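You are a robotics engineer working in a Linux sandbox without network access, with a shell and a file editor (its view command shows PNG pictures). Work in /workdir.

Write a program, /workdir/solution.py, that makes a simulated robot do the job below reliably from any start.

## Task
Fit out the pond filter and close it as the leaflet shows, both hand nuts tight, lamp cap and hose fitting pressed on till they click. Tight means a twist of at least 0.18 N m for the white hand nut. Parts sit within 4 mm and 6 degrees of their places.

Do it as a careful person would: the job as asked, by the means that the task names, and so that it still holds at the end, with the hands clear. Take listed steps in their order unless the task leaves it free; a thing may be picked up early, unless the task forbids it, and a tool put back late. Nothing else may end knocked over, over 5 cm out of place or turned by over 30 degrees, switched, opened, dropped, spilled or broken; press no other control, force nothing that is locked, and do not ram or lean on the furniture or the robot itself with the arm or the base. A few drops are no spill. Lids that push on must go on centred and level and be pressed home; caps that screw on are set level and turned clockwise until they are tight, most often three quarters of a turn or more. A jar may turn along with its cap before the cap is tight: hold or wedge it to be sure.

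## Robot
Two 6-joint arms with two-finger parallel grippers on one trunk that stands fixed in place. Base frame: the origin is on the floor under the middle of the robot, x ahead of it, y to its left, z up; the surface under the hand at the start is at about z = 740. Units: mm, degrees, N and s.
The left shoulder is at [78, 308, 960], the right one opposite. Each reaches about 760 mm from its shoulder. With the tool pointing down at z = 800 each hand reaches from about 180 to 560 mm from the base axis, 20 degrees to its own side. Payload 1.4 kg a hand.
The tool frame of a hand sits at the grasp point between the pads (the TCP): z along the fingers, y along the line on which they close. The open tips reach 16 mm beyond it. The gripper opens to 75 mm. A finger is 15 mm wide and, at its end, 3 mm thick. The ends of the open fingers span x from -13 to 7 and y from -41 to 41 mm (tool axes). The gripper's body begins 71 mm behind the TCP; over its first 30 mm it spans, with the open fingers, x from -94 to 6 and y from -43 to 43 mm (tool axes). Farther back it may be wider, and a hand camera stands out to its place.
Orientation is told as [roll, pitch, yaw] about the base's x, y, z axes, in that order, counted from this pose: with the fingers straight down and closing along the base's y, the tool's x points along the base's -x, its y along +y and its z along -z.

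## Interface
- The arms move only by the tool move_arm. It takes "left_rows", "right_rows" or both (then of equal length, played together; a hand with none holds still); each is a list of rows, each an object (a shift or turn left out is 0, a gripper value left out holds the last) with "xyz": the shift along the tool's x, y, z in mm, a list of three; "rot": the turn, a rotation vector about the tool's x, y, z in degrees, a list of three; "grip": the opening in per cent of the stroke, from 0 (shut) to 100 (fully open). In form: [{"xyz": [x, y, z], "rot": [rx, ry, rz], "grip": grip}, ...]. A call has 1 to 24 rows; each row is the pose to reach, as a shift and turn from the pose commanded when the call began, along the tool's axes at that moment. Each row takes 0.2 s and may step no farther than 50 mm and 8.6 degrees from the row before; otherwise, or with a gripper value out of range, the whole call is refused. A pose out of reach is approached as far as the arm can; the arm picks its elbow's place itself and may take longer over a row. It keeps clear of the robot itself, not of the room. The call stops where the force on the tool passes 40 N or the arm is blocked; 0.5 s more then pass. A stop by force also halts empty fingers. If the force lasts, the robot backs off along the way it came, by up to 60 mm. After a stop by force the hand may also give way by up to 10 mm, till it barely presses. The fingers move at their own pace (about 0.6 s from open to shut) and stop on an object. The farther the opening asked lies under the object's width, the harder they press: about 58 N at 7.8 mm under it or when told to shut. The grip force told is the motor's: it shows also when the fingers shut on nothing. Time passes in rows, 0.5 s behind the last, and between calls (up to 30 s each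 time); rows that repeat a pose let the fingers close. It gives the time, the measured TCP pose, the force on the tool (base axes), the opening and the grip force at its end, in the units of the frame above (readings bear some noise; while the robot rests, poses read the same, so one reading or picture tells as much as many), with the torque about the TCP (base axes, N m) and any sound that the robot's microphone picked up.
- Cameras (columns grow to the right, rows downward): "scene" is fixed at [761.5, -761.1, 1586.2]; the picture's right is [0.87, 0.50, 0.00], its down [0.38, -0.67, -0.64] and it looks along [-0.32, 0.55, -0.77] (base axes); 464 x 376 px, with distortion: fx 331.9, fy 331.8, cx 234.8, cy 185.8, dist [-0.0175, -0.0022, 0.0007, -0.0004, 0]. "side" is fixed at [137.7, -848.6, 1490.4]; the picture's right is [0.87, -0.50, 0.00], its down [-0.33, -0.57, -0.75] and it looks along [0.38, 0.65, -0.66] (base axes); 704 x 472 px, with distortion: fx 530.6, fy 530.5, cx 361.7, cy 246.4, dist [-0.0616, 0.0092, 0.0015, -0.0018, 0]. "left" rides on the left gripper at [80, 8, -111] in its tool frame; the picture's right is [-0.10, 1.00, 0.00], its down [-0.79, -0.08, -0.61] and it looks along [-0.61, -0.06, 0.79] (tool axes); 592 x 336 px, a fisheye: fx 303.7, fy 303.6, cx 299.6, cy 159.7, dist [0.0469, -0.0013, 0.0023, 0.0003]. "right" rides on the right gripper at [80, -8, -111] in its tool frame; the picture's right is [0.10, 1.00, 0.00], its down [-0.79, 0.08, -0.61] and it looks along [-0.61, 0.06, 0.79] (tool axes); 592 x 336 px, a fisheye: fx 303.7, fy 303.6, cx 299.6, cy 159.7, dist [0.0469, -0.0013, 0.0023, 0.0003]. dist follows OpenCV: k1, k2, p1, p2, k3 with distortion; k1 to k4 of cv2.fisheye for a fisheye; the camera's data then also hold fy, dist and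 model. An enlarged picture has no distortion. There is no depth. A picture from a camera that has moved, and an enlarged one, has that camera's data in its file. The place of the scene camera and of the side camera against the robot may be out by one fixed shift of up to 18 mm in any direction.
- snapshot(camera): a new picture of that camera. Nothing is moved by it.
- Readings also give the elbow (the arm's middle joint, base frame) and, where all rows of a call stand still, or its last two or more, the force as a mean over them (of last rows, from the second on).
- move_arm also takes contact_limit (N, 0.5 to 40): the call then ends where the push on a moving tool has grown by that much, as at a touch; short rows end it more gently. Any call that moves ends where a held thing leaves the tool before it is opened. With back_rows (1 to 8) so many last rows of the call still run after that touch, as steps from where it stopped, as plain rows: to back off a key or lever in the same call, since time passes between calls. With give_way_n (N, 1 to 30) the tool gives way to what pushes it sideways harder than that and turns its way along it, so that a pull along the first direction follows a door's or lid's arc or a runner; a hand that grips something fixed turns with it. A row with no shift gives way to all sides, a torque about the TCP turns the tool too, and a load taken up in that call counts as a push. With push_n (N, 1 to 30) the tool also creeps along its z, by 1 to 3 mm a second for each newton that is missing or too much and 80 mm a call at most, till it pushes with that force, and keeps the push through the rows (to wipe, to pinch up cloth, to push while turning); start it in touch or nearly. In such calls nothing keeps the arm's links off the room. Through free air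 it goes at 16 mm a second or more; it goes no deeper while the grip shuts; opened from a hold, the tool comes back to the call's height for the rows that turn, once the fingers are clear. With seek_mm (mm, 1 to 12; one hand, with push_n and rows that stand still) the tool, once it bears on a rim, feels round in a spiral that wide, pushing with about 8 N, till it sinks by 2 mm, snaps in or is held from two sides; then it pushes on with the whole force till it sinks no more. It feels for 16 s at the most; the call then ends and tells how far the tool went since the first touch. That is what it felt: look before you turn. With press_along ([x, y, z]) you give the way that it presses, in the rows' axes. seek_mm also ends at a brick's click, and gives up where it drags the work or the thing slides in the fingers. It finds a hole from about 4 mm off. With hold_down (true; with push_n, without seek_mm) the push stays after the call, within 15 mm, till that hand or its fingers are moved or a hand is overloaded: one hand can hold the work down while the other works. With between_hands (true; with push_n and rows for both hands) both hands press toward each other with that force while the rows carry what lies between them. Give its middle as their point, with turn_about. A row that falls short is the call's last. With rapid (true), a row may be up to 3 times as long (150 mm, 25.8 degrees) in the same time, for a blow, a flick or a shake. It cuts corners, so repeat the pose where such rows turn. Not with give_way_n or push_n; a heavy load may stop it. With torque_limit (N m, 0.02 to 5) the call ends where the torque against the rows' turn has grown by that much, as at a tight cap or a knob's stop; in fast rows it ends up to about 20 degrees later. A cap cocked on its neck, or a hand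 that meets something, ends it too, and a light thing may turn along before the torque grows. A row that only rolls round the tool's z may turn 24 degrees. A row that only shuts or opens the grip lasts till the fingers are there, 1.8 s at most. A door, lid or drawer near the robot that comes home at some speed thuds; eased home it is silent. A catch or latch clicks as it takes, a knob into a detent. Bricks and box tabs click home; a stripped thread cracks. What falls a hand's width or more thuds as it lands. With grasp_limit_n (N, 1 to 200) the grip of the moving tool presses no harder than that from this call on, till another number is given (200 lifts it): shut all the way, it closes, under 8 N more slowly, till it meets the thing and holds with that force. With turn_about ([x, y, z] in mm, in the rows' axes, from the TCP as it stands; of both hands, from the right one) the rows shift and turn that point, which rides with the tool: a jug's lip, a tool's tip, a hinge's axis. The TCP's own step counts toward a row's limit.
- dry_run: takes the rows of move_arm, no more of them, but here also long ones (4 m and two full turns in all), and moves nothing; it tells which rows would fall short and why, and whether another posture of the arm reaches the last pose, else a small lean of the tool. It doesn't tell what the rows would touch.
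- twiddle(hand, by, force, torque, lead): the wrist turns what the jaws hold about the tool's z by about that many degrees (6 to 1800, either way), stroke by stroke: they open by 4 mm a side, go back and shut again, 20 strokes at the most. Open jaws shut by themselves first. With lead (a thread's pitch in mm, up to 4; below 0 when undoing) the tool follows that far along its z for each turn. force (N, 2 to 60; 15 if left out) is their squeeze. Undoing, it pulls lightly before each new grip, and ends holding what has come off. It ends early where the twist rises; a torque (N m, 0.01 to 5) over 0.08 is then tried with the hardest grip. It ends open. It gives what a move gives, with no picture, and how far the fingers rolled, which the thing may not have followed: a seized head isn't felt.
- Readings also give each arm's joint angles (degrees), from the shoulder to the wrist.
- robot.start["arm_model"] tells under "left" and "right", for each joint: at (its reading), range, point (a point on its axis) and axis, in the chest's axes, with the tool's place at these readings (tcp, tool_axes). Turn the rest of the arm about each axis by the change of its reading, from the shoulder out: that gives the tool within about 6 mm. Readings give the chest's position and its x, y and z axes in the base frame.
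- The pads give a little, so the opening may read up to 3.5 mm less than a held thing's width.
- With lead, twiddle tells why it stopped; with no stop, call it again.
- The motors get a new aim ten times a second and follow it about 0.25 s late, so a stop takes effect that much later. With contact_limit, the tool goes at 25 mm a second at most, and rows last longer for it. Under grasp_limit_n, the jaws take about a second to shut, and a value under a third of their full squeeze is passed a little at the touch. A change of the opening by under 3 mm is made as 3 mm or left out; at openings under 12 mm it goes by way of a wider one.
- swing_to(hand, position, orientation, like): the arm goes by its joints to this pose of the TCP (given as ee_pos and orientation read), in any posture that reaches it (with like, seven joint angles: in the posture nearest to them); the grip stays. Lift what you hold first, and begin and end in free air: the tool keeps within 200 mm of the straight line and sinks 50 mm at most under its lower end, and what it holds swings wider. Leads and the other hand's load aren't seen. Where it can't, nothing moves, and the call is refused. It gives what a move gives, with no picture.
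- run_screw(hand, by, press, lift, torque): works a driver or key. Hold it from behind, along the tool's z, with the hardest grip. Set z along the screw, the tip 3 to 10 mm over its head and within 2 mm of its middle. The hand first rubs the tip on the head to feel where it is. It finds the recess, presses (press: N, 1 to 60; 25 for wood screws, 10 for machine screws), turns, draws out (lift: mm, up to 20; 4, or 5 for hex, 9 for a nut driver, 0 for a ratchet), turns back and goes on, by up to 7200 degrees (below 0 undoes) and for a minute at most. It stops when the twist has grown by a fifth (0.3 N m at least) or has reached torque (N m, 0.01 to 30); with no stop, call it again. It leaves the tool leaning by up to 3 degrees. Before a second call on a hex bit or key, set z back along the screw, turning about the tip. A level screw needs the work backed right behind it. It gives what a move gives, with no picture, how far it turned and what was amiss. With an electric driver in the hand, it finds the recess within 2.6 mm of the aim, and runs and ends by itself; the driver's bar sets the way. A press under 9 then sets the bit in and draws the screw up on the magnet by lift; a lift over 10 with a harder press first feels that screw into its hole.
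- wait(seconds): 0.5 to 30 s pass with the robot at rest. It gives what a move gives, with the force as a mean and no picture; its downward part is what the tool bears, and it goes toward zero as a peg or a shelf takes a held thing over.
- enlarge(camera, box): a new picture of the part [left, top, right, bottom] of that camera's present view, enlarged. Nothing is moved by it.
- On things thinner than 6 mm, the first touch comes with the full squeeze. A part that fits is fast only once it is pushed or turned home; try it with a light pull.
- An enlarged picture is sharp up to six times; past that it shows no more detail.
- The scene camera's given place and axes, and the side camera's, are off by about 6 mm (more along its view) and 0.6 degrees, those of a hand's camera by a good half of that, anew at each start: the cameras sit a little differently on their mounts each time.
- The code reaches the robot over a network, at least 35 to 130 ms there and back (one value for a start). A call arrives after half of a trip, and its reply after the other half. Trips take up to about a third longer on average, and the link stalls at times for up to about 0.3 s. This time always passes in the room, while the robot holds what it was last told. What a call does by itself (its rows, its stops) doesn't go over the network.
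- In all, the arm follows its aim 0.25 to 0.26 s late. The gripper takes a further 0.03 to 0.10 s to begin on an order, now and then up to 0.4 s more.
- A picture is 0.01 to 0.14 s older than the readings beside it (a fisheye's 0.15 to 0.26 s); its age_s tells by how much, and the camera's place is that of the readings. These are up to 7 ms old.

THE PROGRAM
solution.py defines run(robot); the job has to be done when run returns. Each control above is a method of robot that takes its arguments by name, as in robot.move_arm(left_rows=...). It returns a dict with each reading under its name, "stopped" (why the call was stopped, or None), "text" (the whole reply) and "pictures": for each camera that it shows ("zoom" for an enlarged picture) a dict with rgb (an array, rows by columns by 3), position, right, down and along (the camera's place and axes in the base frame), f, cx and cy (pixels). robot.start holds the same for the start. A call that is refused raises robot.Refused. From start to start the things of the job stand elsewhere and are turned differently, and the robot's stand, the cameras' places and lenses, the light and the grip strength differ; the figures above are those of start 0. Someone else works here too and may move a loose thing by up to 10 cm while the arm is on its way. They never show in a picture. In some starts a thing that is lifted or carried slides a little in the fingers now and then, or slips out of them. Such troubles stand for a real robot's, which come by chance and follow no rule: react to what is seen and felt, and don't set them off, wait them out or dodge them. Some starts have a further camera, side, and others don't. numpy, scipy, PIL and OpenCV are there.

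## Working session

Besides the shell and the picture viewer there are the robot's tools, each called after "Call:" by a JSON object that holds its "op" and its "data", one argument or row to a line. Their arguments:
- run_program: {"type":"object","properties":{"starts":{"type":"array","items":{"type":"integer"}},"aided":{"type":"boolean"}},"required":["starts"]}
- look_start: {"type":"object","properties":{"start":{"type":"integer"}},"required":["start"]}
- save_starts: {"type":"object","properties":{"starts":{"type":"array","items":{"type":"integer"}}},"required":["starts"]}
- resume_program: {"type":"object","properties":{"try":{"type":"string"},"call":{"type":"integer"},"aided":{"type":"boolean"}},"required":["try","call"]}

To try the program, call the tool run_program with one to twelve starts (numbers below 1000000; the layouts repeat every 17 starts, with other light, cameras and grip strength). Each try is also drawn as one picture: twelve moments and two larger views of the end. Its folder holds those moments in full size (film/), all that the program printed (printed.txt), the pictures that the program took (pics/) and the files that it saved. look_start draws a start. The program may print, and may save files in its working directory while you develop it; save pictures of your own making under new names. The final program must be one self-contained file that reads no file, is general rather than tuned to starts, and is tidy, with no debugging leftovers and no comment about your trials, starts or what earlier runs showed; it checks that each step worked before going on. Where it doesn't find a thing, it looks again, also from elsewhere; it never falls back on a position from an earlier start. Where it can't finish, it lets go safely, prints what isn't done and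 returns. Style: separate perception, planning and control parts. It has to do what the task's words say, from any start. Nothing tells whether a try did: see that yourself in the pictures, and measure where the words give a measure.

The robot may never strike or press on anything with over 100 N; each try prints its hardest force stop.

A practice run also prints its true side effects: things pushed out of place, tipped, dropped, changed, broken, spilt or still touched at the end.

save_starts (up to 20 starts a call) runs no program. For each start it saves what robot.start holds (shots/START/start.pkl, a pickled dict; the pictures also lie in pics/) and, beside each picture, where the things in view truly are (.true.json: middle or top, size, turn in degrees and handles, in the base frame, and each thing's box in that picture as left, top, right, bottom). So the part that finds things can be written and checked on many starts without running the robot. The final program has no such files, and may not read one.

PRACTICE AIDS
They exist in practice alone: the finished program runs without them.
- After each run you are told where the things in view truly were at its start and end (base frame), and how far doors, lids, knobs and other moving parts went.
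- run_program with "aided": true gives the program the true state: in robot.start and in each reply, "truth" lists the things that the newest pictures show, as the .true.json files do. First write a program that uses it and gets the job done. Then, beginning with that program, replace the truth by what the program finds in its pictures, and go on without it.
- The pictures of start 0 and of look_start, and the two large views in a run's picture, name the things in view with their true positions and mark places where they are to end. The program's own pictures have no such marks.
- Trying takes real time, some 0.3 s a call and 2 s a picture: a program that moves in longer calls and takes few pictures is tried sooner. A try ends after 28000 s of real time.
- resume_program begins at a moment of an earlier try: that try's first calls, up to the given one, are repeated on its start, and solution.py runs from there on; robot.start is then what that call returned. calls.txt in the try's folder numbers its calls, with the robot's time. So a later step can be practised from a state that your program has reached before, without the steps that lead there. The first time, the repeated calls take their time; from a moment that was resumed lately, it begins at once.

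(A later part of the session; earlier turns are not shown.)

```bash
cd /workdir; ls; wc -l src/*; cat tools/build.sh; cat dev.json
```

```text
__pycache__
backups
dev.json
exp
pics
runs
shots
solution.py
src
start0
tools
view
   102 src/a_head.py
    95 src/a_kinematics.py
   156 src/b_solids.py
    63 src/c_robot.py
   173 src/c_things.py
   296 src/d_vision.py
   146 src/e_filter.py
   172 src/f_map.py
   246 src/g_search.py
   398 src/h_plan.py
    32 src/h_tasks.py
   247 src/i_arm.py
    79 src/j_rig.py
   272 src/k_handling.py
    76 src/k_screwing.py
   179 src/l_job.py
  2732 total
#!/bin/bash
cd /workdir; cat src/*.py "$@" > solution.py; python3 -m py_compile solution.py
{}
```

```bash
cd /workdir; cat src/a_head.py src/a_kinematics.py src/b_solids.py src/c_robot.py
```

```text
"""Fits out the pond filter and closes it as its leaflet shows.

The file has four parts: the shapes of the things, perception (model fitting in pictures and a
filter that keeps the map and the arms' calibration), planning (grasps and free paths) and
control (the arms, and the steps of the job). Lengths are in mm, angles in radians.
"""
import collections
import contextlib
import copy
import functools
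import itertools

import cv2
import numpy as np
from scipy.sparse.csgraph import dijkstra
from scipy.spatial import ConvexHull
from scipy.spatial.transform import Rotation

# ======================================================================================
# Geometry
# ======================================================================================

DEG = np.pi / 180
X, Y, Z = np.eye(3)
FINGERS_DOWN = np.diag([-1.0, 1.0, -1.0])


def rotation(vector):
    return cv2.Rodrigues(np.array(vector, float))[0]


def rotation_vector(matrix):
    return Rotation.from_matrix(matrix).as_rotvec()


def pose(place=(0, 0, 0), turn=None):
    result = np.eye(4)
    result[:3, 3] = place
    if turn is not None:
        result[:3, :3] = turn
    return result


def upright(place, yaw=0.0):
    return pose(place, rotation(Z * yaw))


def inverse(frame):
    return pose(-frame[:3, :3].T @ frame[:3, 3], frame[:3, :3].T)


def apply(frame, points):
    return np.asarray(points) @ frame[:3, :3].T + frame[:3, 3]


def shifted(frame, shift):
    return pose(frame[:3, 3] + shift, frame[:3, :3])


def nudged(frame, step):
    """The frame, shifted and turned by a six-vector along its own axes."""
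    return frame @ pose(step[:3], rotation(step[3:]))


def step_between(start, end):
    relative = inverse(start) @ end
    return np.r_[relative[:3, 3], rotation_vector(relative[:3, :3])]


def blend(start, end, share):
    turn = rotation_vector(start[:3, :3].T @ end[:3, :3])
    return pose(start[:3, 3] + share * (end[:3, 3] - start[:3, 3]), start[:3, :3] @ rotation(share * turn))


def adjoint(frame):
    """Maps a small step along the frame's axes to the same step along its parent's axes."""
    result = np.kron(np.eye(2), frame[:3, :3])
    result[:3, 3:] = np.cross(frame[:3, 3], frame[:3, :3].T).T
    return result


def unit(vectors):
    return vectors / np.maximum(np.linalg.norm(vectors, axis=-1, keepdims=True), 1e-9)


def yaw_of(frame):
    return np.arctan2(frame[1, 0], frame[0, 0])


def angle_between(a, b):
    return np.arccos(np.clip(unit(a) @ unit(b), -1, 1))


def tool_pose(place, yaw, tilt=0.0):
    """A hand that heads along yaw, its fingers tilted from straight down toward that heading."""
    return pose(place, rotation(Z * yaw) @ rotation(-Y * tilt) @ FINGERS_DOWN)


def spread(lengths, angles):
    """Covariance of a step, from standard deviations in mm and in degrees."""
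    return np.diag(np.r_[np.broadcast_to(lengths, 3), np.broadcast_to(angles, 3) * DEG] ** 2)


def turns(axis, angles):
    """Rotation matrices about one axis, for an array of angles."""
    cross = np.cross(np.eye(3), axis)
    angles = np.asarray(angles)[..., None, None]
    return np.eye(3) + np.sin(angles) * cross + (1 - np.cos(angles)) * (cross @ cross)


def wrapped(angles):
    return (angles + np.pi) % (2 * np.pi) - np.pi


class Chain:
    """An arm's kinematics. Its angles count from the posture with the upper arm up and the hand ahead."""

    ZERO = np.array([0, 0, 90, 0, 90, 0]) * DEG
    AXES = np.array([Z, Y, Y, Y, Z, X])
    TOOL = np.column_stack([-Z, Y, X])
    LEAST_BEND = 7 * DEG
    SHYNESS = np.array([0, 0, 8, 0, 0, 0]) * DEG

    def __init__(self, model, chest):
        ranges = np.array(model["range"]) * DEG
        self.used = np.flatnonzero(ranges[:, 1] > ranges[:, 0])
        motion, points, axes = np.eye(4), [], []
        for joint, zero in zip(self.used, self.ZERO):
            point, axis = np.add(model["point"][joint], chest), unit(np.array(model["axis"][joint]))
            points.append(apply(motion, point))
            axes.append(motion[:3, :3] @ axis)
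            motion = motion @ pose(point, rotation(axis * (zero - model["at"][joint] * DEG))) @ pose(-point)
        self.signs = np.sign((axes * self.AXES).sum(1))
        self.base = np.r_[points[0][:2], points[1][2]]
        wrist = (points[4][0], 0, points[5][2])
        path = [self.base, *points[1:4], wrist, wrist, apply(motion, np.add(model["tcp"], chest))]
        self.links = np.diff(path, axis=0) * [1, 0, 1]
        self.upper, self.fore = (complex(link[0], link[2]) for link in self.links[1:3])
        self.limits = np.sort((ranges[self.used] - self.ZERO[:, None]) * self.signs[:, None], axis=1)
        self.limits[2, 0] = self.LEAST_BEND - np.angle(self.upper / self.fore)

    def frames(self, angles):
        """The frames of the six joints and of the tool, for one posture or for many."""
        angles = np.asarray(angles)
        result = np.zeros(angles.shape[:-1] + (7, 4, 4))
        result[..., 3, 3] = 1
        turn, place = np.eye(3), self.base
        for joint in range(6):
            turn = turn @ turns(self.AXES[joint], angles[..., joint])
            result[..., joint, :3, :3], result[..., joint, :3, 3] = turn, place
            place = place + turn @ self.links[joint]
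        result[..., 6, :3, :3], result[..., 6, :3, 3] = turn @ self.TOOL, place
        return result

    def tool(self, angles):
        return self.frames(angles)[..., 6, :, :]

    def jacobian(self, angles):
        """The tool's step along its own axes for each joint's turn."""
        frames = self.frames(angles)
        axes = np.einsum("jab,jb->ja", frames[:6, :3, :3], self.AXES)
        shifts = np.cross(axes, frames[6, :3, 3] - frames[:6, :3, 3])
        return np.vstack([(shifts @ frames[6, :3, :3]).T, (axes @ frames[6, :3, :3]).T])

    def levers(self, angles, point):
        """How fast a point of the tool rises with each joint's turn."""
        frames = self.frames(angles)
        axes = np.einsum("jab,jb->ja", frames[:6, :3, :3], self.AXES)
        return np.cross(axes, apply(frames[6], point) - frames[:6, :3, 3])[:, 2]

    def solve(self, tools):
        """The posture, elbow up, for one tool pose or for many. Check it with room()."""
        hand = tools[..., :3, :3] @ self.TOOL.T
        wrist = tools[..., :3, 3] - hand @ self.links[5] - self.base
        heading = np.arctan2(wrist[..., 1], wrist[..., 0])
        hand = turns(Z, -heading) @ hand
        pitch = np.arctan2(-hand[..., 2, 0], hand[..., 0, 0])
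        reach = (np.hypot(wrist[..., 0], wrist[..., 1]) - self.links[0, 0] + 1j * wrist[..., 2]
                 - self.links[3, 0] * np.exp(-1j * pitch))
        cosine = (abs(reach) ** 2 - abs(self.upper) ** 2 - abs(self.fore) ** 2) / (2 * abs(self.upper * self.fore))
        elbow = np.arccos(np.clip(cosine, -1, 1)) - np.angle(self.upper / self.fore)
        shoulder = np.angle((self.upper + self.fore * np.exp(-1j * elbow)) / reach)
        return np.stack([heading, shoulder, elbow, wrapped(pitch - shoulder - elbow),
                         np.arcsin(np.clip(hand[..., 1, 0], -1, 1)), np.arctan2(-hand[..., 1, 2], hand[..., 1, 1])], -1)

    def room(self, angles):
        """The angle by which the posture keeps clear of the joints' limits and of a straight elbow."""
        return np.minimum(angles - self.limits[:, 0] - self.SHYNESS, self.limits[:, 1] - angles).min(-1)

    def read(self, joint_readings, tool):
        """The posture that agrees best with the rounded readings of the joints and of the tool."""
        angles = (np.array(joint_readings)[self.used] * DEG - self.ZERO) * self.signs
        weights = 1 / np.r_[[0.08] * 3, [0.06 * DEG] * 3]
        rows = np.vstack([self.jacobian(angles) * weights[:, None], np.eye(6) / (0.05 * DEG)])
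        misses = np.r_[step_between(self.tool(angles), tool) * weights, np.zeros(6)]
        return angles + np.linalg.lstsq(rows, misses, rcond=None)[0]


# ======================================================================================
# Shapes
# ======================================================================================

EDGE_SPACING = 1.5


class Solid:
    """A convex piece of one material, with points along those edges that a camera may see."""

    frame = np.eye(4)

    def __init__(self, corners, material, lines=(), sharp=True):
        self.corners = np.array(corners, float)
        self.material = material
        self.sharp = sharp
        hull = ConvexHull(self.corners)
        planes, self.volume = np.unique(hull.equations.round(6), axis=0), hull.volume
        self.normals, self.offsets = planes[:, :3], -planes[:, 3]
        self.centre = (self.corners.min(0) + self.corners.max(0)) / 2
        self.radius = np.linalg.norm(self.corners - self.centre, axis=1).max()
        self.lines = [self.along(*line) for line in lines]

    @staticmethod
    def along(start, end):
        count = max(2, int(np.linalg.norm(end - start) / EDGE_SPACING))
        shares = (np.arange(count)[:, None] + 0.5) / count
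        return np.c_[start + shares * (end - start), np.tile((end - start) / count, (count, 1))]

    def moved(self, frame):
        other, turn = copy.copy(self), frame[:3, :3].T
        other.corners, other.centre = apply(frame, self.corners), apply(frame, self.centre)
        other.normals, other.frame = self.normals @ turn, frame @ self.frame
        other.offsets = self.offsets + other.normals @ frame[:3, 3]
        other.lines = [np.c_[apply(frame, line[:, :3]), line[:, 3:] @ turn] for line in self.lines]
        return other

    def edges(self, eye):
        """Rows of a point and the way to the next point."""
        return self.lines

    def distance(self, points):
        return (points @ self.normals.T - self.offsets).max(-1)


class Box(Solid):
    def __init__(self, xs, ys, zs, material, frame=np.eye(4), sharp=True):
        self.low, self.high = np.sort(np.array([xs, ys, zs], float)).T
        self.frame = frame
        corners = np.array(list(itertools.product(xs, ys, zs)), float)
        pairs = [apply(frame, pair) for pair in itertools.combinations(corners, 2) if (pair[0] != pair[1]).sum() == 1]
        super().__init__(apply(frame, corners), material, pairs, sharp)

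    def distance(self, points):
        points = apply(inverse(self.frame), points)
        beyond = np.maximum(self.low - points, points - self.high)
        return np.linalg.norm(np.maximum(beyond, 0), axis=-1) + np.minimum(beyond.max(-1), 0)


class Blunt(Box):
    """A box with softened edges, of which only the outline can be seen."""

    def edges(self, eye):
        facing = self.normals @ eye > self.offsets
        return [line for line in self.lines if facing[abs(self.normals @ line[0, :3] - self.offsets) < 1e-2].sum() == 1]


class Round(Solid):
    """A cylinder or a cone's frustum about the z of its frame."""

    def __init__(self, radii, zs, material, frame=np.eye(4), sharp=True):
        self.radii, self.zs, self.frame = np.broadcast_to(radii, 2).astype(float), zs, frame
        super().__init__(np.vstack([self.circle(r, z, 24)[:, :3] for r, z in zip(self.radii, zs)]), material,
                         sharp=sharp)
        self.lines = [self.circle(r, z, max(16, int(2 * np.pi * r / EDGE_SPACING))) for r, z in zip(self.radii, zs)]

    def circle(self, radius, z, count):
        angles = np.arange(count) * 2 * np.pi / count
        out = np.c_[np.cos(angles), np.sin(angles), np.zeros(count)] * radius
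        return np.c_[apply(self.frame, out + Z * z), np.cross(Z, out) @ self.frame[:3, :3].T * 2 * np.pi / count]

    def edges(self, eye):
        eye = apply(inverse(self.frame), eye)
        radius_at_eye = self.radii[0] + np.diff(self.radii)[0] * (eye[2] - self.zs[0]) / np.diff(self.zs)[0]
        cosine = radius_at_eye / max(np.hypot(*eye[:2]), 1e-6)
        outline = []
        for side in (-1, 1) if abs(cosine) < 1 else ():
            angle = np.arctan2(eye[1], eye[0]) + side * np.arccos(cosine)
            ends = [(r * np.cos(angle), r * np.sin(angle), z) for r, z in zip(self.radii, self.zs)]
            outline.append(self.along(*apply(self.frame, ends)))
        return self.lines + outline

    def distance(self, points):
        local = apply(inverse(self.frame), points)
        out = np.hypot(local[..., 0], local[..., 1]) - self.radii.max()
        up = np.maximum(self.zs[0] - local[..., 2], local[..., 2] - self.zs[1])
        return np.hypot(np.maximum(out, 0), np.maximum(up, 0)) + np.minimum(np.maximum(out, up), 0)


class Shape:
    """Solids that move as one. Marks are seen, like print or the mouth of a hole, but not felt."""

    def __init__(self, solids, marks=()):
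        self.solids, self.marks = list(solids), list(marks)
        self.seen = self.solids + self.marks
        self.corners = np.vstack([solid.corners for solid in self.solids])
        self.low, self.high = self.corners.min(0), self.corners.max(0)
        self.centre = (self.low + self.high) / 2
        self.radius = np.linalg.norm(self.corners - self.centre, axis=1).max()

    def edges(self, eye):
        return np.vstack([line for solid in self.seen if solid.sharp for line in solid.edges(eye)])

    def distance(self, points):
        return np.min([solid.distance(points) for solid in self.solids], axis=0)

    def joined(self, other, frame):
        return Shape(self.solids + [solid.moved(frame) for solid in other.solids],
                     self.marks + [mark.moved(frame) for mark in other.marks])

    def cloud(self):
        """Points spread over its surface."""
        axes = [np.linspace(low, high, int((high - low) / 16) + 2) for low, high in zip(self.low, self.high)]
        points = np.stack(np.meshgrid(*axes), -1).reshape(-1, 3)
        corners = np.vstack([solid.corners[::3 if len(solid.corners) > 8 else 1] for solid in self.solids])
        return np.vstack([points[abs(self.distance(points)) < 2], corners])

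    def weight_centre(self):
        return np.average([solid.centre for solid in self.solids], axis=0, weights=[s.volume for s in self.solids])

    def rests(self):
        """The poses, standing first, in which it can lie on a top when it is tipped about its y."""
        profile, centre = self.corners[:, ::2], self.weight_centre[::2]
        hull, result = ConvexHull(profile), [np.eye(4)]
        for ends, (x, z, offset) in sorted(zip(hull.simplices, hull.equations), key=lambda side: side[1][1]):
            along = (profile[ends] - centre) @ [z, -x]
            if x > -1e-6 and z > -0.5 and min(along.max(), -along.min()) > max(2, -0.1 * (centre @ [x, z] + offset)):
                result.append(pose(-offset * Z, rotation(Y * np.arctan2(x, -z))))
        return result


def at(x, y=0.0):
    return pose((x, y, 0))


def both(half):
    return -half, half


def mouth(radius, z, frame=np.eye(4)):
    return Round(radius, (z - 0.05, z + 0.05), "any", frame)


# The finger's profile in the tool's axes: z, thickness, and x of its slanted edge.
FINGER = ((16, 2, -5), (13, 2.5, -8), (0, 4.5, -19), (-16, 8.2, -34), (-34, 16, -46), (-50, 22.7, -75), (-62, 24, -94))
FINGER_BACK = 7.0
STROKE, HARDEST_GRIP = 75.0, 200
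HAND_WEIGHT_AT = (-40, 0, -130)
PAD_MIDDLE, FINGERTIP = np.array([-2.0, 0.0, 6.0]), np.array([0.0, 0.0, 16.0])


@functools.lru_cache(maxsize=64)
def hand_shape(opening):
    solids = [Box((-94, 9), both(42), (-95, -62), "hand", sharp=False),
              Round(29, (-200, -95), "hand", at(-44), sharp=False),
              Box((-15, 68), both(9), (-128, -118), "hand", sharp=False),
              Box((68, 102), both(22), (-138, -100), "hand", sharp=False)]
    for side in (-1, 1):
        rings = []
        for z, thickness, front in FINGER:
            back, inner = min(FINGER_BACK, 21.6 - z), side * (opening / 2 + 0.1)
            rings.append(np.array([(back, inner, z), (back, inner + side * thickness, z),
                                   (front, inner + side * thickness, z), (front, inner + side * 1.2 * (z < 0), z)]))
        for lower, upper in zip(rings, rings[1:]):
            lines = [(lower[1], upper[1]), (lower[3], upper[3])] if upper[0, 2] > -60 else []
            tip = [(lower[0], lower[1]), (lower[0], lower[3])] if lower is rings[0] else []
            solids.append(Solid(np.vstack([lower, upper]), "hand", lines + tip))
        solids.append(Box((-94, 9), (side * opening / 2, side * (opening / 2 + 25)), (-74, -60), "hand", sharp=False))
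    return Shape(solids)


@functools.lru_cache(maxsize=64)
def hand_balls(opening):
    """Rows of a centre and a radius, in the tool's axes, that together fill the hand."""
    balls = [(x, y, -80, 16) for x in (-80, -56, -32, -6) for y in (-28, 0, 28)]
    balls += [(-44, 0, z, 31) for z in (-108, -135)] + [(-80, 0, -102, 18)]
    balls += [(87, y, -120, 17) for y in both(7)] + [(x, 0, -122, 11) for x in (0, 20, 40, 60)]
    levels, thicknesses, fronts = np.array(FINGER[::-1], float).T
    for z, count in ((14.5, 3), (9, 4), (2, 5), (-6, 5), (-16, 5), (-27, 4), (-40, 4), (-59, 5)):
        radius = np.interp(z, levels, thicknesses) / 2 + 0.3
        for x in np.linspace(np.interp(z, levels, fronts) + radius, FINGER_BACK - radius + 0.5, count):
            balls += [(x, y, z, radius) for y in both(opening / 2 + radius)]
    for x, out, z in ((-43, 13.5, -34), (-58, 17, -43), (-73, 20, -52), (-91, 22, -63), (5, 13.5, -34), (5, 22, -58),
                      (5, 22, -70)):
        balls += [(x, y, z, 3.5) for y in both(opening / 2 + out)]
    return np.array(balls, float)


def rod(start, end, radius, material):
    way = np.subtract(end, start)
    across = unit(np.cross(way, Y))
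    frame = pose(start, np.column_stack([across, np.cross(unit(way), across), unit(way)]))
    return Round(radius, (0, np.linalg.norm(way)), material, frame, sharp=False)


# By the number of the joint that carries them: the arm's links as seen, and balls that fill them.
LINK_SHAPES = {1: Shape([rod((0, 0, -30), (0, 0, 300), 38, "any")]),
               2: Shape([rod((-20, 0, 55), (275, 0, 60), 36, "any")]),
               3: Shape([rod((-10, 0, 0), (60, 0, 0), 34, "hand"), rod((74, 0, -30), (74, 0, 98), 34, "hand")])}
LINK_BALLS = {1: np.array([(0, 0, z, 48) for z in (140, 200, 264)], float),
              2: np.array([(x, 0, 60, 42) for x in (20, 65, 110, 155, 200, 245)], float),
              3: np.array([(74, 0, 0, 42), (74, 0, 68, 45)], float)}
TRUNK = Shape([Box((-100, 162), both(420), (793, 857), "hand", sharp=False),
               Round(45, (857, 1700), "hand", sharp=False)]
              + [Round(55, (857, 1000), "hand", at(60, y), sharp=False) for y in both(300)])
```

```bash
cd /workdir; cat src/c_things.py src/d_vision.py
```

```text
TABLE_Z, TABLE_SIZE = 740.0, np.array([712.0, 1218.0])
FLOOR, RIM, LID_TOP, THREAD_TOP, STUD_TOP = 8.0, 108.4, 113.4, 121.0, 128.0
STUD_X, INLET_X, OUTLET_X, ROW_Y = 142.0, -95.0, 84.0, 45.0
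DIVIDER_XS = (-64.0, 41.0)
PAD_XS = (-44.5, -11.5, 21.5)
ALONG_X = rotation(Y * 90 * DEG)


def tank_shape():
    solids = [Box(both(125), both(75), (5.2, FLOOR), "tank"),
              Round(13.6, (125, 151), "black", pose((0, 0, 31.2), ALONG_X))]
    marks = [Box(both(75.1), (-75.1, -75), zs, material) for zs, material in (((32, 62), "label"), ((62, 82), "any"))]
    marks += [Round(10.5, (FLOOR, 21.2), "grey", at(OUTLET_X))]
    marks += [Round(radii, zs, "grey", at(INLET_X, y))
              for radii, zs in ((4.05, (FLOOR, 34.6)), ((4.05, 1.85), (34.6, 40.4))) for y in (-ROW_Y, 0, ROW_Y)]
    for side in (-1, 1):
        solids += [Box(both(125), (70 * side, 75 * side), (5.2, 108), "tank"),
                   Box((120 * side, 125 * side), both(75), (5.2, 108), "tank"),
                   Blunt(both(155.9), (72 * side, 78.9 * side), (102.7, 109.2), "tank"),
                   Blunt((122 * side, 155.9 * side), both(78.9), (102.7, 109.2), "tank"),
                   Round(4, (109.2, 127.7), "steel", at(STUD_X * side))]
        ribs = [(x + 4 * way, 1.65, 96) for x in DIVIDER_XS for way in (-1, 1)] + [(-28, 2.6, 80), (5, 2.6, 80)]
        marks += [Box((x - half, x + half), (64.1 * side, 72 * side), (FLOOR, top), "tank") for x, half, top in ribs]
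        marks += [Round(23.9, (FLOOR, 20), "tank", at(OUTLET_X, ROW_Y * side)), mouth(21.4, 20, at(OUTLET_X, ROW_Y * side))]
    return Shape(solids, marks)


def lid_shape():
    return Shape([Box(both(156), both(79), (0, 5), "lid"),
                  Box(both(45), both(7.3), (5, 28.5), "lid"),
                  Round(15, (5, 12.2), "yellow", at(INLET_X)),
                  Round(16, (5, 16), "purple", at(OUTLET_X))],
                 [mouth(10.5, 12.2, at(INLET_X)), mouth(12.5, 16, at(OUTLET_X))]
                 + [mouth(5, 5, at(x)) for x in both(STUD_X)])


def divider_shape(colour, slits):
    return Shape([Box(both(2), both(68.8), (0, 87.8), colour)],
                 [Box(both(2.1), both(52), slits, "any", sharp=False)])


def pad_shape(colour):
    return Shape([Box(both(12.7), both(68), (0, 3.5), "dark"),
                  Box(both(12.8), both(67.8), (3.5, 68.4), colour),
                  Box(both(4.8), both(68.2), (68.4, 72), "dark"),
                  Box(both(4.7), both(19.6), (72, 93), colour + " tab")])


def brush_shape():
    return Shape([Round(19, (0, 3), "black"), Round(18.6, (3, 65), "black", sharp=False), Round(15, (65, 68), "black"),
                  Round(11, (68, 70), "dark"), Round(7.55, (70, 90.7), "white"), Round((7.55, 6.4), (90.7, 92), "white")])


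def cartridge_shape(colour):
    return Shape([Round(21, (0, 8.3), colour), Round(20.7, (8.3, 62), "any", sharp=False),
                  Round(21, (62, 67), colour), Round(8, (67, 90.6), colour)])


def standpipe_shape():
    return Shape([Round(14.9, (0, 87.3), "pipe")], [mouth(10.8, 87.3)])


def lamp_shape():
    return Shape([Round(7, (0, 81.6), "glass"), Round(12, (81.6, 105), "white")])


def nut_shape():
    angles = np.linspace(-22.5, 22.5, 7) * DEG
    radii, ways = 14.25 + 0.75 * np.cos(8 * angles), turns(Z, angles)[:, :, 0]
    rings = [(radii - inset)[:, None] * ways + z * Z for inset, z in ((0, 6), (0, 17), (1.45, 18.5))]
    lobe = Solid(np.vstack(rings + [6 * Z, 18.5 * Z]), "white", [pair for ring in rings for pair in zip(ring, ring[1:])])
    lobes = [lobe.moved(upright((0, 0, 0), yaw)) for yaw in np.arange(0, 360, 45) * DEG]
    return Shape([Round(8.4, (0, 6), "any")] + lobes, [mouth(4.1, 18.5)])


def cap_shape():
    return Shape([Round(19.9, (0, 30), "purple"), Round((19.9, 17.9), (30, 32), "purple")])


def fitting_shape():
    barbs = [Round((11.7, 10.4), zs, "yellow") for zs in ((26.2, 33.2), (33.2, 40.2), (40.2, 48))]
    return Shape([Round(10, (0, 12), "yellow"), Round(17, (12, 18), "yellow"), Round(10.6, (18, 26.2), "yellow")] + barbs,
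                 [mouth(7.2, 0), mouth(7, 48)])


def rack_shape():
    rails = [Box((x + 2.7 * side, x + 10 * side), both(49.8), (7.7, 29.7), "rack") for x in both(22) for side in (-1, 1)]
    return Shape([Box(both(36), (-128, 72), (0, 7.7), "rack"), Round(12.8, (7.7, 33.4), "rack", at(0, -110))] + rails)


def leaflet_shape():
    board = pose((0, 0, 3), rotation(Y * 30 * DEG))
    return Shape([Box((0, 188), both(208.5), (0, 3), "label"), Box((0, 3), both(208.5), (0, 301), "label", board)],
                 [Box((-0.1, 0), both(199), (10, 268), "any", board, sharp=False)])


def table_shape():
    """The table, with its origin on the middle of its top, its two posts and the fence to its left."""
    posts = [Box((295, 356), (545 * side, 609 * side), (0, 1200), "any", sharp=False) for side in (-1, 1)]
    fence = Box((-900, 900), (680, 720), (-700, 1200), "any", sharp=False)
    return Shape([Box(*map(both, TABLE_SIZE / 2), (-30, 0), "wood"), fence] + posts)


BARE_TABLE = Shape([Box((190, 800), both(500), (TABLE_Z - 30, TABLE_Z), "wood", sharp=False)])


# Where the fingers may close on a part: along the y of a frame. With the part's width there, a cost,
# and how much nearer to their tips than the middle of the pads they take it.
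Hold = collections.namedtuple("Hold", "frame width cost retreat", defaults=[0])


class Part:
    """A kind of thing. Its symmetry is the number of turns about its z that leave it the same (0: any).

    Pinches are holds that are only good enough to get it out of a cramped place.
    """

    def __init__(self, shape, symmetry=1, holds=(), squeeze=40, weight=0.4, yaws=None, pinches=()):
        self.shape, self.symmetry, self.squeeze, self.weight, self.yaws = shape, symmetry, squeeze, weight, yaws
        self.holds, self.pinches = holds, pinches
        self.twins = self.twins_among(24)

    def twins_among(self, count):
        """The turns that leave it the same; so many of them if it is round."""
        return np.array([upright((0, 0, 0), yaw) for yaw in np.arange(0, 360, 360 / (self.symmetry or count)) * DEG])

    @property
    def rest_numbers(self):
        """Which of its shape's rests it may be found in."""
        return range(len(self.shape.rests) if self.holds else 1)

    def has_heading(self, frame):
        return self.symmetry > 0 or abs(frame[2, 2]) < 0.9

    def distinct_yaws(self, rest, step=10):
        if self.yaws is not None or not self.has_heading(rest):
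            return np.zeros(1) if self.yaws is None else self.yaws
        return np.arange(0, 360 / (self.symmetry if abs(rest[2, 2]) > 0.9 else 1), step) * DEG


def on_axis(*rows):
    return [Hold(pose(Z * z), *rest) for z, *rest in rows]


def job_parts():
    """The things of the job, in the order in which they are best searched for."""
    across = 90 * DEG
    tab = [Hold(upright((0, 0, 85), across), 10, 0), Hold(pose((0, 0, 85)), 40, 1.5)]
    edge = [Hold(upright((0, y, 78), across), 4, abs(y) / 25) for y in (-30, 0, 30)]
    handle = [Hold(upright((x, 0, 19), yaw), 15, abs(x) / 12) for x in (-18, 0, 18) for yaw in (0, np.pi)]
    cage = on_axis((82, 16, 0), (52, 42, 1.5))
    ends = [Hold(pose((0, 0, 24), rotation(X * across)), 48, 2, 4.5)]
    pinches = on_axis((15, 34, 1, 7), (10, 34, 2, 7), (20, 34, 2.5, 7), (30, 23, 1.5, 7), (2, 20, 2.5, 7))
    fitting = Part(fitting_shape(), 0, on_axis((33, 23, 0), (39, 23, 0, 4.5), (15, 34, 1), (4, 20, 1)) + ends,
                   pinches=pinches)
    brush = Part(brush_shape(), 0, on_axis((83, 15, 0)))
    nut = Part(nut_shape(), 8, [Hold(upright((0, 0, z), yaw * DEG), 30, cost + yaw / 30)
                                for z, cost in ((15.5, 0), (18, 0.7)) for yaw in (0, 22.5)])
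    return {"table": Part(table_shape()), "tank": Part(tank_shape()), "lid": Part(lid_shape(), 1, handle, 58, 2.2),
            "leaflet": Part(leaflet_shape(), yaws=np.arange(-25, 26, 5) * DEG),
            **{colour + " pad": Part(pad_shape(colour), 2, tab) for colour in ("blue", "red", "green")},
            **{colour + " cartridge": Part(cartridge_shape(colour), 0, cage) for colour in ("orange", "purple")},
            "rack": Part(rack_shape()), "yellow divider": Part(divider_shape("yellow", (6, 42)), 2, edge),
            "white divider": Part(divider_shape("white", (44, 80)), 2, edge),
            "lamp": Part(lamp_shape(), 0, on_axis((104.5, 24, 0))),
            "brush 1": brush, "brush 2": brush, "brush 3": brush,
            "standpipe": Part(standpipe_shape(), 0, on_axis((78, 30, 0), (55, 30, 1), (33, 30, 1), (10, 30, 1))),
            "lamp cap": Part(cap_shape(), 0, on_axis((20, 40, 0), (13, 40, 0.5))),
            "hose fitting": fitting, "nut 1": nut, "nut 2": nut}


IN_RACK = {"yellow divider": (-22, 0, 7.7), "white divider": (22, 0, 7.7), "lamp": (0, -110, 7.7)}

# ======================================================================================
# Perception: pictures and model fitting
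# ======================================================================================

# Colour of a face that looks up, beside wood of the colour given; the least and the most of that
# brightness that the material shows; how far its hue strays.
MATERIALS = {
    "any": ((128, 128, 128), 1e-3, 1e3, 10.0),
    "wood": ((164, 145, 123), 0.45, 1.35, 0.025),
    "tank": ((128, 148, 138), 0.17, 1.25, 0.03),
    "lid": ((78, 92, 83), 0.4, 1.45, 0.03),
    "label": ((228, 226, 220), 0.45, 1.35, 0.035),
    "steel": ((240, 242, 246), 0.33, 1.3, 0.04),
    "grey": ((160, 163, 162), 0.4, 1.3, 0.04),
    "pipe": ((162, 166, 168), 0.3, 1.15, 0.03),
    "white": ((246, 244, 241), 0.42, 1.3, 0.035),
    "glass": ((205, 208, 223), 0.5, 1.3, 0.035),
    "black": ((31, 32, 35), 0.03, 1.7, 0.1),
    "dark": ((83, 84, 86), 0.3, 1.35, 0.04),
    "hand": ((92, 91, 92), 0.2, 1.7, 0.04),
    "yellow": ((245, 208, 85), 0.33, 1.2, 0.06),
    "orange": ((224, 131, 70), 0.4, 1.3, 0.06),
    "purple": ((116, 88, 152), 0.35, 1.5, 0.06),
    "red": ((174, 66, 60), 0.25, 1.3, 0.08),
    "green": ((72, 130, 81), 0.22, 1.35, 0.07),
    "blue": ((57, 90, 157), 0.3, 1.35, 0.07),
    "red tab": ((202, 104, 97), 0.4, 1.3, 0.08),
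    "green tab": ((109, 165, 116), 0.4, 1.3, 0.06),
    "blue tab": ((93, 125, 187), 0.4, 1.3, 0.06),
    "rack": ((100, 80, 66), 0.3, 1.4, 0.055),
}
MATERIAL_INDEX = {name: index for index, name in enumerate(MATERIALS)}
COLOURS, DIMMEST, BRIGHTEST, HUE_SPREAD = (np.array(column, np.float32) for column in zip(*MATERIALS.values()))
ANY, HAND = MATERIAL_INDEX["any"], MATERIAL_INDEX["hand"]


def likeness(colours, materials):
    """How well colours fit materials, from 0 to 1, whatever the shade."""
    wanted = COLOURS[materials]
    level = (colours * wanted).sum(-1) / (wanted * wanted).sum(-1)
    stray = ((colours - level[..., None] * wanted) ** 2).sum(-1)
    stray /= 16 + HUE_SPREAD[materials] ** 2 * (colours * colours).sum(-1)
    level = np.maximum(level, 1e-3)
    beyond = np.log(np.maximum(1, np.maximum(DIMMEST[materials] / level, level / BRIGHTEST[materials])))
    return 1 / (1 + stray / 3 + (beyond / 0.25) ** 2) ** 2


def shaded(materials, normals):
    return COLOURS[materials] * (0.62 + 0.38 * np.clip(normals[:, 2:], -0.5, 1))


def cast(bodies, origin, directions):
    """Depth, material, normal and body number of what each ray meets first."""
    count = len(directions)
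    depth, material = np.full(count, np.inf), np.full(count, ANY)
    normal, owner = np.zeros((count, 3)), np.full(count, -1)
    for number, (shape, frame) in enumerate(bodies):
        eye, rays = apply(inverse(frame), origin), directions @ frame[:3, :3]
        middle = shape.centre - eye
        near = np.flatnonzero(middle @ middle - (rays @ middle) ** 2 < (shape.radius + 1) ** 2)
        rays = rays[near]
        for solid in shape.seen if len(near) else ():
            middle = solid.centre - eye
            some = np.flatnonzero(middle @ middle - (rays @ middle) ** 2 < solid.radius ** 2)
            if not len(some):
                continue
            slope = rays[some] @ solid.normals.T + 1e-12
            reach = (solid.offsets - solid.normals @ eye) / slope
            entries = np.where(slope < 0, reach, -np.inf)
            entry, which = entries.max(1), near[some]
            hit = (entry > 0) & (entry < np.where(slope > 0, reach, np.inf).min(1)) & (entry < depth[which])
            which = which[hit]
            depth[which], material[which], owner[which] = entry[hit], MATERIAL_INDEX[solid.material], number
            normal[which] = solid.normals[entries[hit].argmax(1)] @ frame[:3, :3].T
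    return depth, material, normal, owner


class Picture:
    """A picture without distortion. Its frame is the best guess of where the camera truly was."""

    def __init__(self, data):
        self.raw = data["rgb"]
        self.rgb = self.raw.astype(np.float32)
        self.size = np.array(self.raw.shape[1::-1])
        self.focal, self.middle = data["f"], np.array([data["cx"], data["cy"]])
        left, _, right = np.linalg.svd(np.column_stack([data["right"], data["down"], data["along"]]))
        self.told = pose(data["position"], left @ right)
        self.camera = Unknown(self.told, None)

    @property
    def frame(self):
        return self.camera.value

    def pixels(self, local):
        return local[..., :2] / np.maximum(local[..., 2:], 1.0) * self.focal + self.middle

    def project(self, points):
        return self.pixels(apply(inverse(self.frame), points))

    def rays(self, pixels):
        return unit(np.c_[(pixels - self.middle) / self.focal, np.ones(len(pixels))]) @ self.frame[:3, :3].T

    def shows(self, pixels, margin=2):
        return ((pixels >= margin) & (pixels <= self.size - 1 - margin)).all(-1)

    def cast(self, bodies, pixels):
        return cast(bodies, self.frame[:3, 3], self.rays(pixels))

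    def sample(self, image, pixels):
        """The image's values at a two-dimensional array of pixels."""
        return cv2.remap(image, pixels.astype(np.float32), None, cv2.INTER_LINEAR, borderMode=cv2.BORDER_REPLICATE)

    def grid(self, count):
        shares = (np.arange(count) + 0.5) / count
        return np.stack(np.meshgrid(shares, shares), -1).reshape(-1, 2) * self.size

    def balance(self, bodies):
        """Takes out exposure and colour cast by comparing the picture with what it should show."""
        pixels = self.grid(28)
        _, material, normal, _ = self.cast(bodies, pixels)
        seen = self.sample(cv2.blur(self.raw, (5, 5)), pixels[None])[0].astype(float)
        usable = np.isin(material, [MATERIAL_INDEX[name] for name in ("wood", "tank", "lid")])
        usable &= (normal[:, 2] > 0.7) & (seen.max(1) < 250) & (seen.min(1) > 8)
        if usable.sum() < 12:
            return
        ratios = np.log(COLOURS[material[usable]] / seen[usable])
        casts = ratios - ratios.mean(1, keepdims=True)
        support = (np.linalg.norm(casts[:, None] - casts, axis=2) < 0.05).sum(1)
        support = support * np.exp(-(casts ** 2).sum(1) / 0.06)
        agreeing = np.linalg.norm(casts - casts[support.argmax()], axis=1) < 0.07
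        gain = np.median(casts[agreeing], axis=0) + np.percentile(ratios[agreeing].mean(1), 35)
        self.rgb = self.raw * np.exp(gain).astype(np.float32)
        self.rgb *= 300 / np.maximum(self.rgb.max(2, keepdims=True), 300)


def fisheye_box(lens, camera, points, most=340):
    """The part of a hand camera's view that shows the points, or as many of them as a box so wide can."""
    local = apply(inverse(camera), points)
    off_axis = np.arctan2(np.hypot(local[:, 0], local[:, 1]), local[:, 2])
    bent = off_axis * (1 + sum(k * off_axis ** (2 * power + 2) for power, k in enumerate(lens["dist"])))
    size = np.array(lens["rgb"].shape[1::-1])
    pixels = np.clip(unit(local[:, :2]) * bent[:, None] * lens["f"] + (lens["cx"], lens["cy"]), 0, size)
    half = np.clip(np.ptp(pixels, axis=0) / 2 + 10, 45, most / 2)
    middle = np.clip((pixels.min(0) + pixels.max(0)) / 2, np.minimum(half, size / 2), np.maximum(size - half, size / 2))
    return np.clip(np.r_[middle - half, middle + half], 0, np.r_[size, size]).astype(int).tolist()


class Outline:
    """The edges of one body that a picture should show, with what lies to either side of them."""

    def __init__(self, picture, shape, frame, others, spacing=5.0, most=500):
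        self.picture = picture
        view = inverse(picture.frame) @ frame
        edges = shape.edges(inverse(view)[:3, 3])
        local = apply(view, edges[:, :3])
        pixels = picture.pixels(local)
        way = picture.pixels(local + 0.1 * edges[:, 3:] @ view[:3, :3].T) - pixels
        keep = np.flatnonzero(picture.shows(pixels, 4) & (local[:, 2] > 30))
        run = np.cumsum(np.minimum(10 * np.linalg.norm(way[keep], axis=1), 4 * spacing))
        spacing = max(spacing, run[-1] / (4 * most)) if len(run) else spacing
        keep = keep[np.flatnonzero(np.diff(run // spacing, prepend=-1))]
        pixels, across = pixels[keep], unit(way[keep]) @ [[0, 1], [-1, 0]]
        distance = np.linalg.norm(local[keep], axis=1)
        aside = across * np.maximum(1.5, 0.5 * picture.focal / distance)[:, None]
        hits = picture.cast([(shape, frame)] + others, np.vstack([pixels - aside, pixels + aside, pixels]))
        depth, material, normal, owner = (part.reshape(3, len(keep), *part.shape[1:]) for part in hits)
        crease = (normal[0] * normal[1]).sum(1) < 0.7
        visible = (depth[2] > distance - 1.2) & (owner[:2] == 0).any(0)
        visible &= ~((owner[:2] != 0) & (depth[:2] < distance - 3)).any(0)
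        visible &= (material[0] != material[1]) | (crease & (material[0] != ANY))
        self.points, self.across = edges[keep[visible], :3], across[visible]
        self.materials = material[:2, visible]
        shades = [shaded(material[side, visible], normal[side, visible]).sum(1) for side in (0, 1)]
        self.brightening = np.log(shades[1] / shades[0]) * (self.materials != ANY).all(0)
        self.view = view

    def pixels(self, view):
        return self.picture.pixels(apply(view, self.points))

    def motion(self, view):
        """How a step of the body moves the points in the picture: points by 2 by 6."""
        local = apply(view, self.points)
        slopes = np.zeros((len(local), 2, 3))
        slopes[:, 0, 0] = slopes[:, 1, 1] = 1
        slopes[:, :, 2] = -local[:, :2] / local[:, 2:]
        slopes = (slopes * (self.picture.focal / local[:, 2, None, None])) @ view[:3, :3]
        return np.concatenate([slopes, np.cross(self.points[:, None], slopes)], axis=2)

    def candidates(self, reach):
        """Along each point's normal: the offsets of the likeliest edges, and their weights."""
        picture = self.picture
        offsets = np.arange(-reach - 3, reach + 3.1, 0.5)
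        line = self.pixels(self.view)[:, None] + offsets[:, None] * self.across[:, None]
        along = self.across[:, None, ::-1] * [1, -1]
        profile = np.mean([picture.sample(picture.rgb, line + k * along) for k in (-1.5, -0.5, 0.5, 1.5)], axis=0)
        profile = cv2.GaussianBlur(profile, (5, 1), 1.0)
        slope = np.linalg.norm(profile[:, 2:] - profile[:, :-2], axis=2)
        before, here, after = slope[:, 4:-6], slope[:, 5:-5], slope[:, 6:-4]
        sides = profile[:, 1:-11], profile[:, 11:-1]
        levels = [side.sum(2) + 25 for side in sides]
        strength = (here / (0.012 * (levels[0] + levels[1]) / 2 + 0.8)) ** 2
        weight = strength / (strength + 1.5) * ((here > before) & (here >= after))
        for side, material in zip(sides, self.materials):
            weight *= 0.08 + 0.92 * likeness(side, material[:, None]) ** 0.5
        crossed = [likeness(side, material[:, None]) for side, material in zip(sides[::-1], self.materials)]
        distinct = (self.materials[0] != self.materials[1])[:, None]
        for fit, material in zip(crossed, self.materials):
            weight *= 1 - 0.4 * fit * distinct * (material != ANY)[:, None]
        wrong = (np.abs(self.brightening) > 0.3)[:, None] & (self.brightening[:, None] * (levels[1] - levels[0]) < 0)
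        weight *= np.where(wrong, np.where(distinct, 0.5, 0.1), 1)
        place = offsets[6:-6] + 0.25 * np.clip((before - after) / (before + after - 2 * here - 1e-6), -1, 1)
        best = np.argsort(-weight, axis=1)[:, :6]
        return np.take_along_axis(place, best, 1), np.take_along_axis(weight, best, 1)

    def region_search(self, covariance, rng):
        """The step within the covariance at which the colours to both sides of the edges fit best."""
        picture = self.picture
        useful = np.flatnonzero(self.materials[0] != self.materials[1])
        if len(useful) < 8:
            return np.zeros(6)
        useful = useful[np.linspace(0, len(useful) - 1, min(120, len(useful))).astype(int)]
        start, motion = self.pixels(self.view)[useful], self.motion(self.view)[useful]
        materials, across = self.materials[:, useful], self.across[useful]
        maps = {index: likeness(picture.rgb[::2, ::2], index) * (index != ANY) for index in np.unique(materials)}
        size = np.linalg.svd(start - start.mean(0), compute_uv=False)[1] / len(start) ** 0.5
        information = np.linalg.inv(covariance + 1e-10 * np.eye(6))
        steps = rng.multivariate_normal(np.zeros(6), 1.5 * covariance, 1500)
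        for stage, share in enumerate((0.35, 0.25, 0.15, 0.1, 0.05)):
            gap = float(np.clip(share * size, 2, 12))
            pixels = start + np.einsum("pij,sj->spi", motion, steps)
            score = -0.002 * np.einsum("si,ij,sj->s", steps, information, steps)
            for index, image in maps.items():
                image = cv2.GaussianBlur(image.astype(np.float32), (0, 0), gap / 4)
                for side, sign in ((0, -1), (1, 1)):
                    own = materials[side] == index
                    if own.any() and index != ANY:
                        inner, outer = (picture.sample(image, (pixels[:, own] + s * gap * across[own]) / 2)
                                        for s in (sign, -sign))
                        score += (inner - outer).sum(1) / len(useful)
            elite = steps[np.argsort(-score)[:30]]
            noise = rng.multivariate_normal(np.zeros(6), covariance * (0.3 * 0.55 ** stage) ** 2, 570)
            steps = np.vstack([elite, elite[rng.integers(0, 30, 570)] + noise])
        return elite[:5].mean(0)


class Fit:
    """A body's pose as one picture shows it: the frame, its information and the edges' support."""

    def __init__(self, picture, shape, frame, covariance, others):
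        self.frame, self.information, self.gradient = frame, np.zeros((6, 6)), np.zeros(6)
        self.support, self.count = 0.0, 0
        rng = np.random.default_rng(0)
        prior = np.linalg.inv(covariance + 1e-10 * np.eye(6))
        for stage in range(4):
            outline = Outline(picture, shape, self.frame, others)
            if len(outline.points) < 10:
                self.support = 0.0
                return
            slopes = np.einsum("pi,pij->pj", outline.across, outline.motion(outline.view))
            if stage == 0:
                doubt = np.sqrt(np.mean(np.einsum("pi,ij,pj->p", slopes, covariance, slopes)))
                if doubt > 3.5:
                    self.frame = nudged(frame, outline.region_search(covariance, rng))
                continue
            reach = int(np.clip(3 * doubt + 2, 4, 14)) if stage == 1 else 4
            offsets, weights = outline.candidates(reach)
            gone = step_between(frame, self.frame)
            step = self.settle(slopes, offsets, weights, prior, gone, reach if stage == 1 else 0, rng)
            self.frame = nudged(self.frame, step)
        self.outline, self.count = outline, len(slopes)

    def settle(self, slopes, offsets, weights, prior, gone, reach, rng):
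        """The step that brings the most edge points onto candidates, from several beginnings."""
        worth = min(1.0, 60 / len(slopes))
        steps = np.zeros((1, 6))
        if reach:
            room = np.linalg.inv(prior + slopes.T @ slopes / len(slopes) * (3 / reach) ** 2)
            steps = np.vstack([steps, rng.multivariate_normal(np.zeros(6), room, 11)])
        for width in ([reach / 3, reach / 4, 2, 1.5] if reach else []) + [1.2, 1.0, 0.8, 0.7, 0.6, 0.6]:
            misses = offsets - (steps @ slopes.T)[..., None]
            shares = weights * np.exp(-0.5 * (misses / width) ** 2)
            totals = shares.sum(2)
            trust = totals / (totals + 0.08) * worth / width ** 2
            pull = (shares * misses).sum(2) / (totals + 1e-9)
            information = np.einsum("sp,pi,pj->sij", trust, slopes, slopes, optimize=True)
            gradient = (trust * pull) @ slopes
            steps = steps + np.linalg.solve(information + prior, (gradient - (steps + gone) @ prior)[..., None])[..., 0]
        whole = steps + gone
        best = np.argmax(worth * np.log(totals + 0.08).sum(1) - 0.5 * np.einsum("si,ij,sj->s", whole, prior, whole))
        self.information, self.gradient = information[best], prior @ whole[best]
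        near = (weights * np.exp(-0.5 * (misses[best] / 1.2) ** 2)).max(1)
        self.support = float(np.minimum(near / 0.3, 1).mean())
        self.misses, self.trust = pull[best], trust[best] * width ** 2 / worth
        return steps[best]
```

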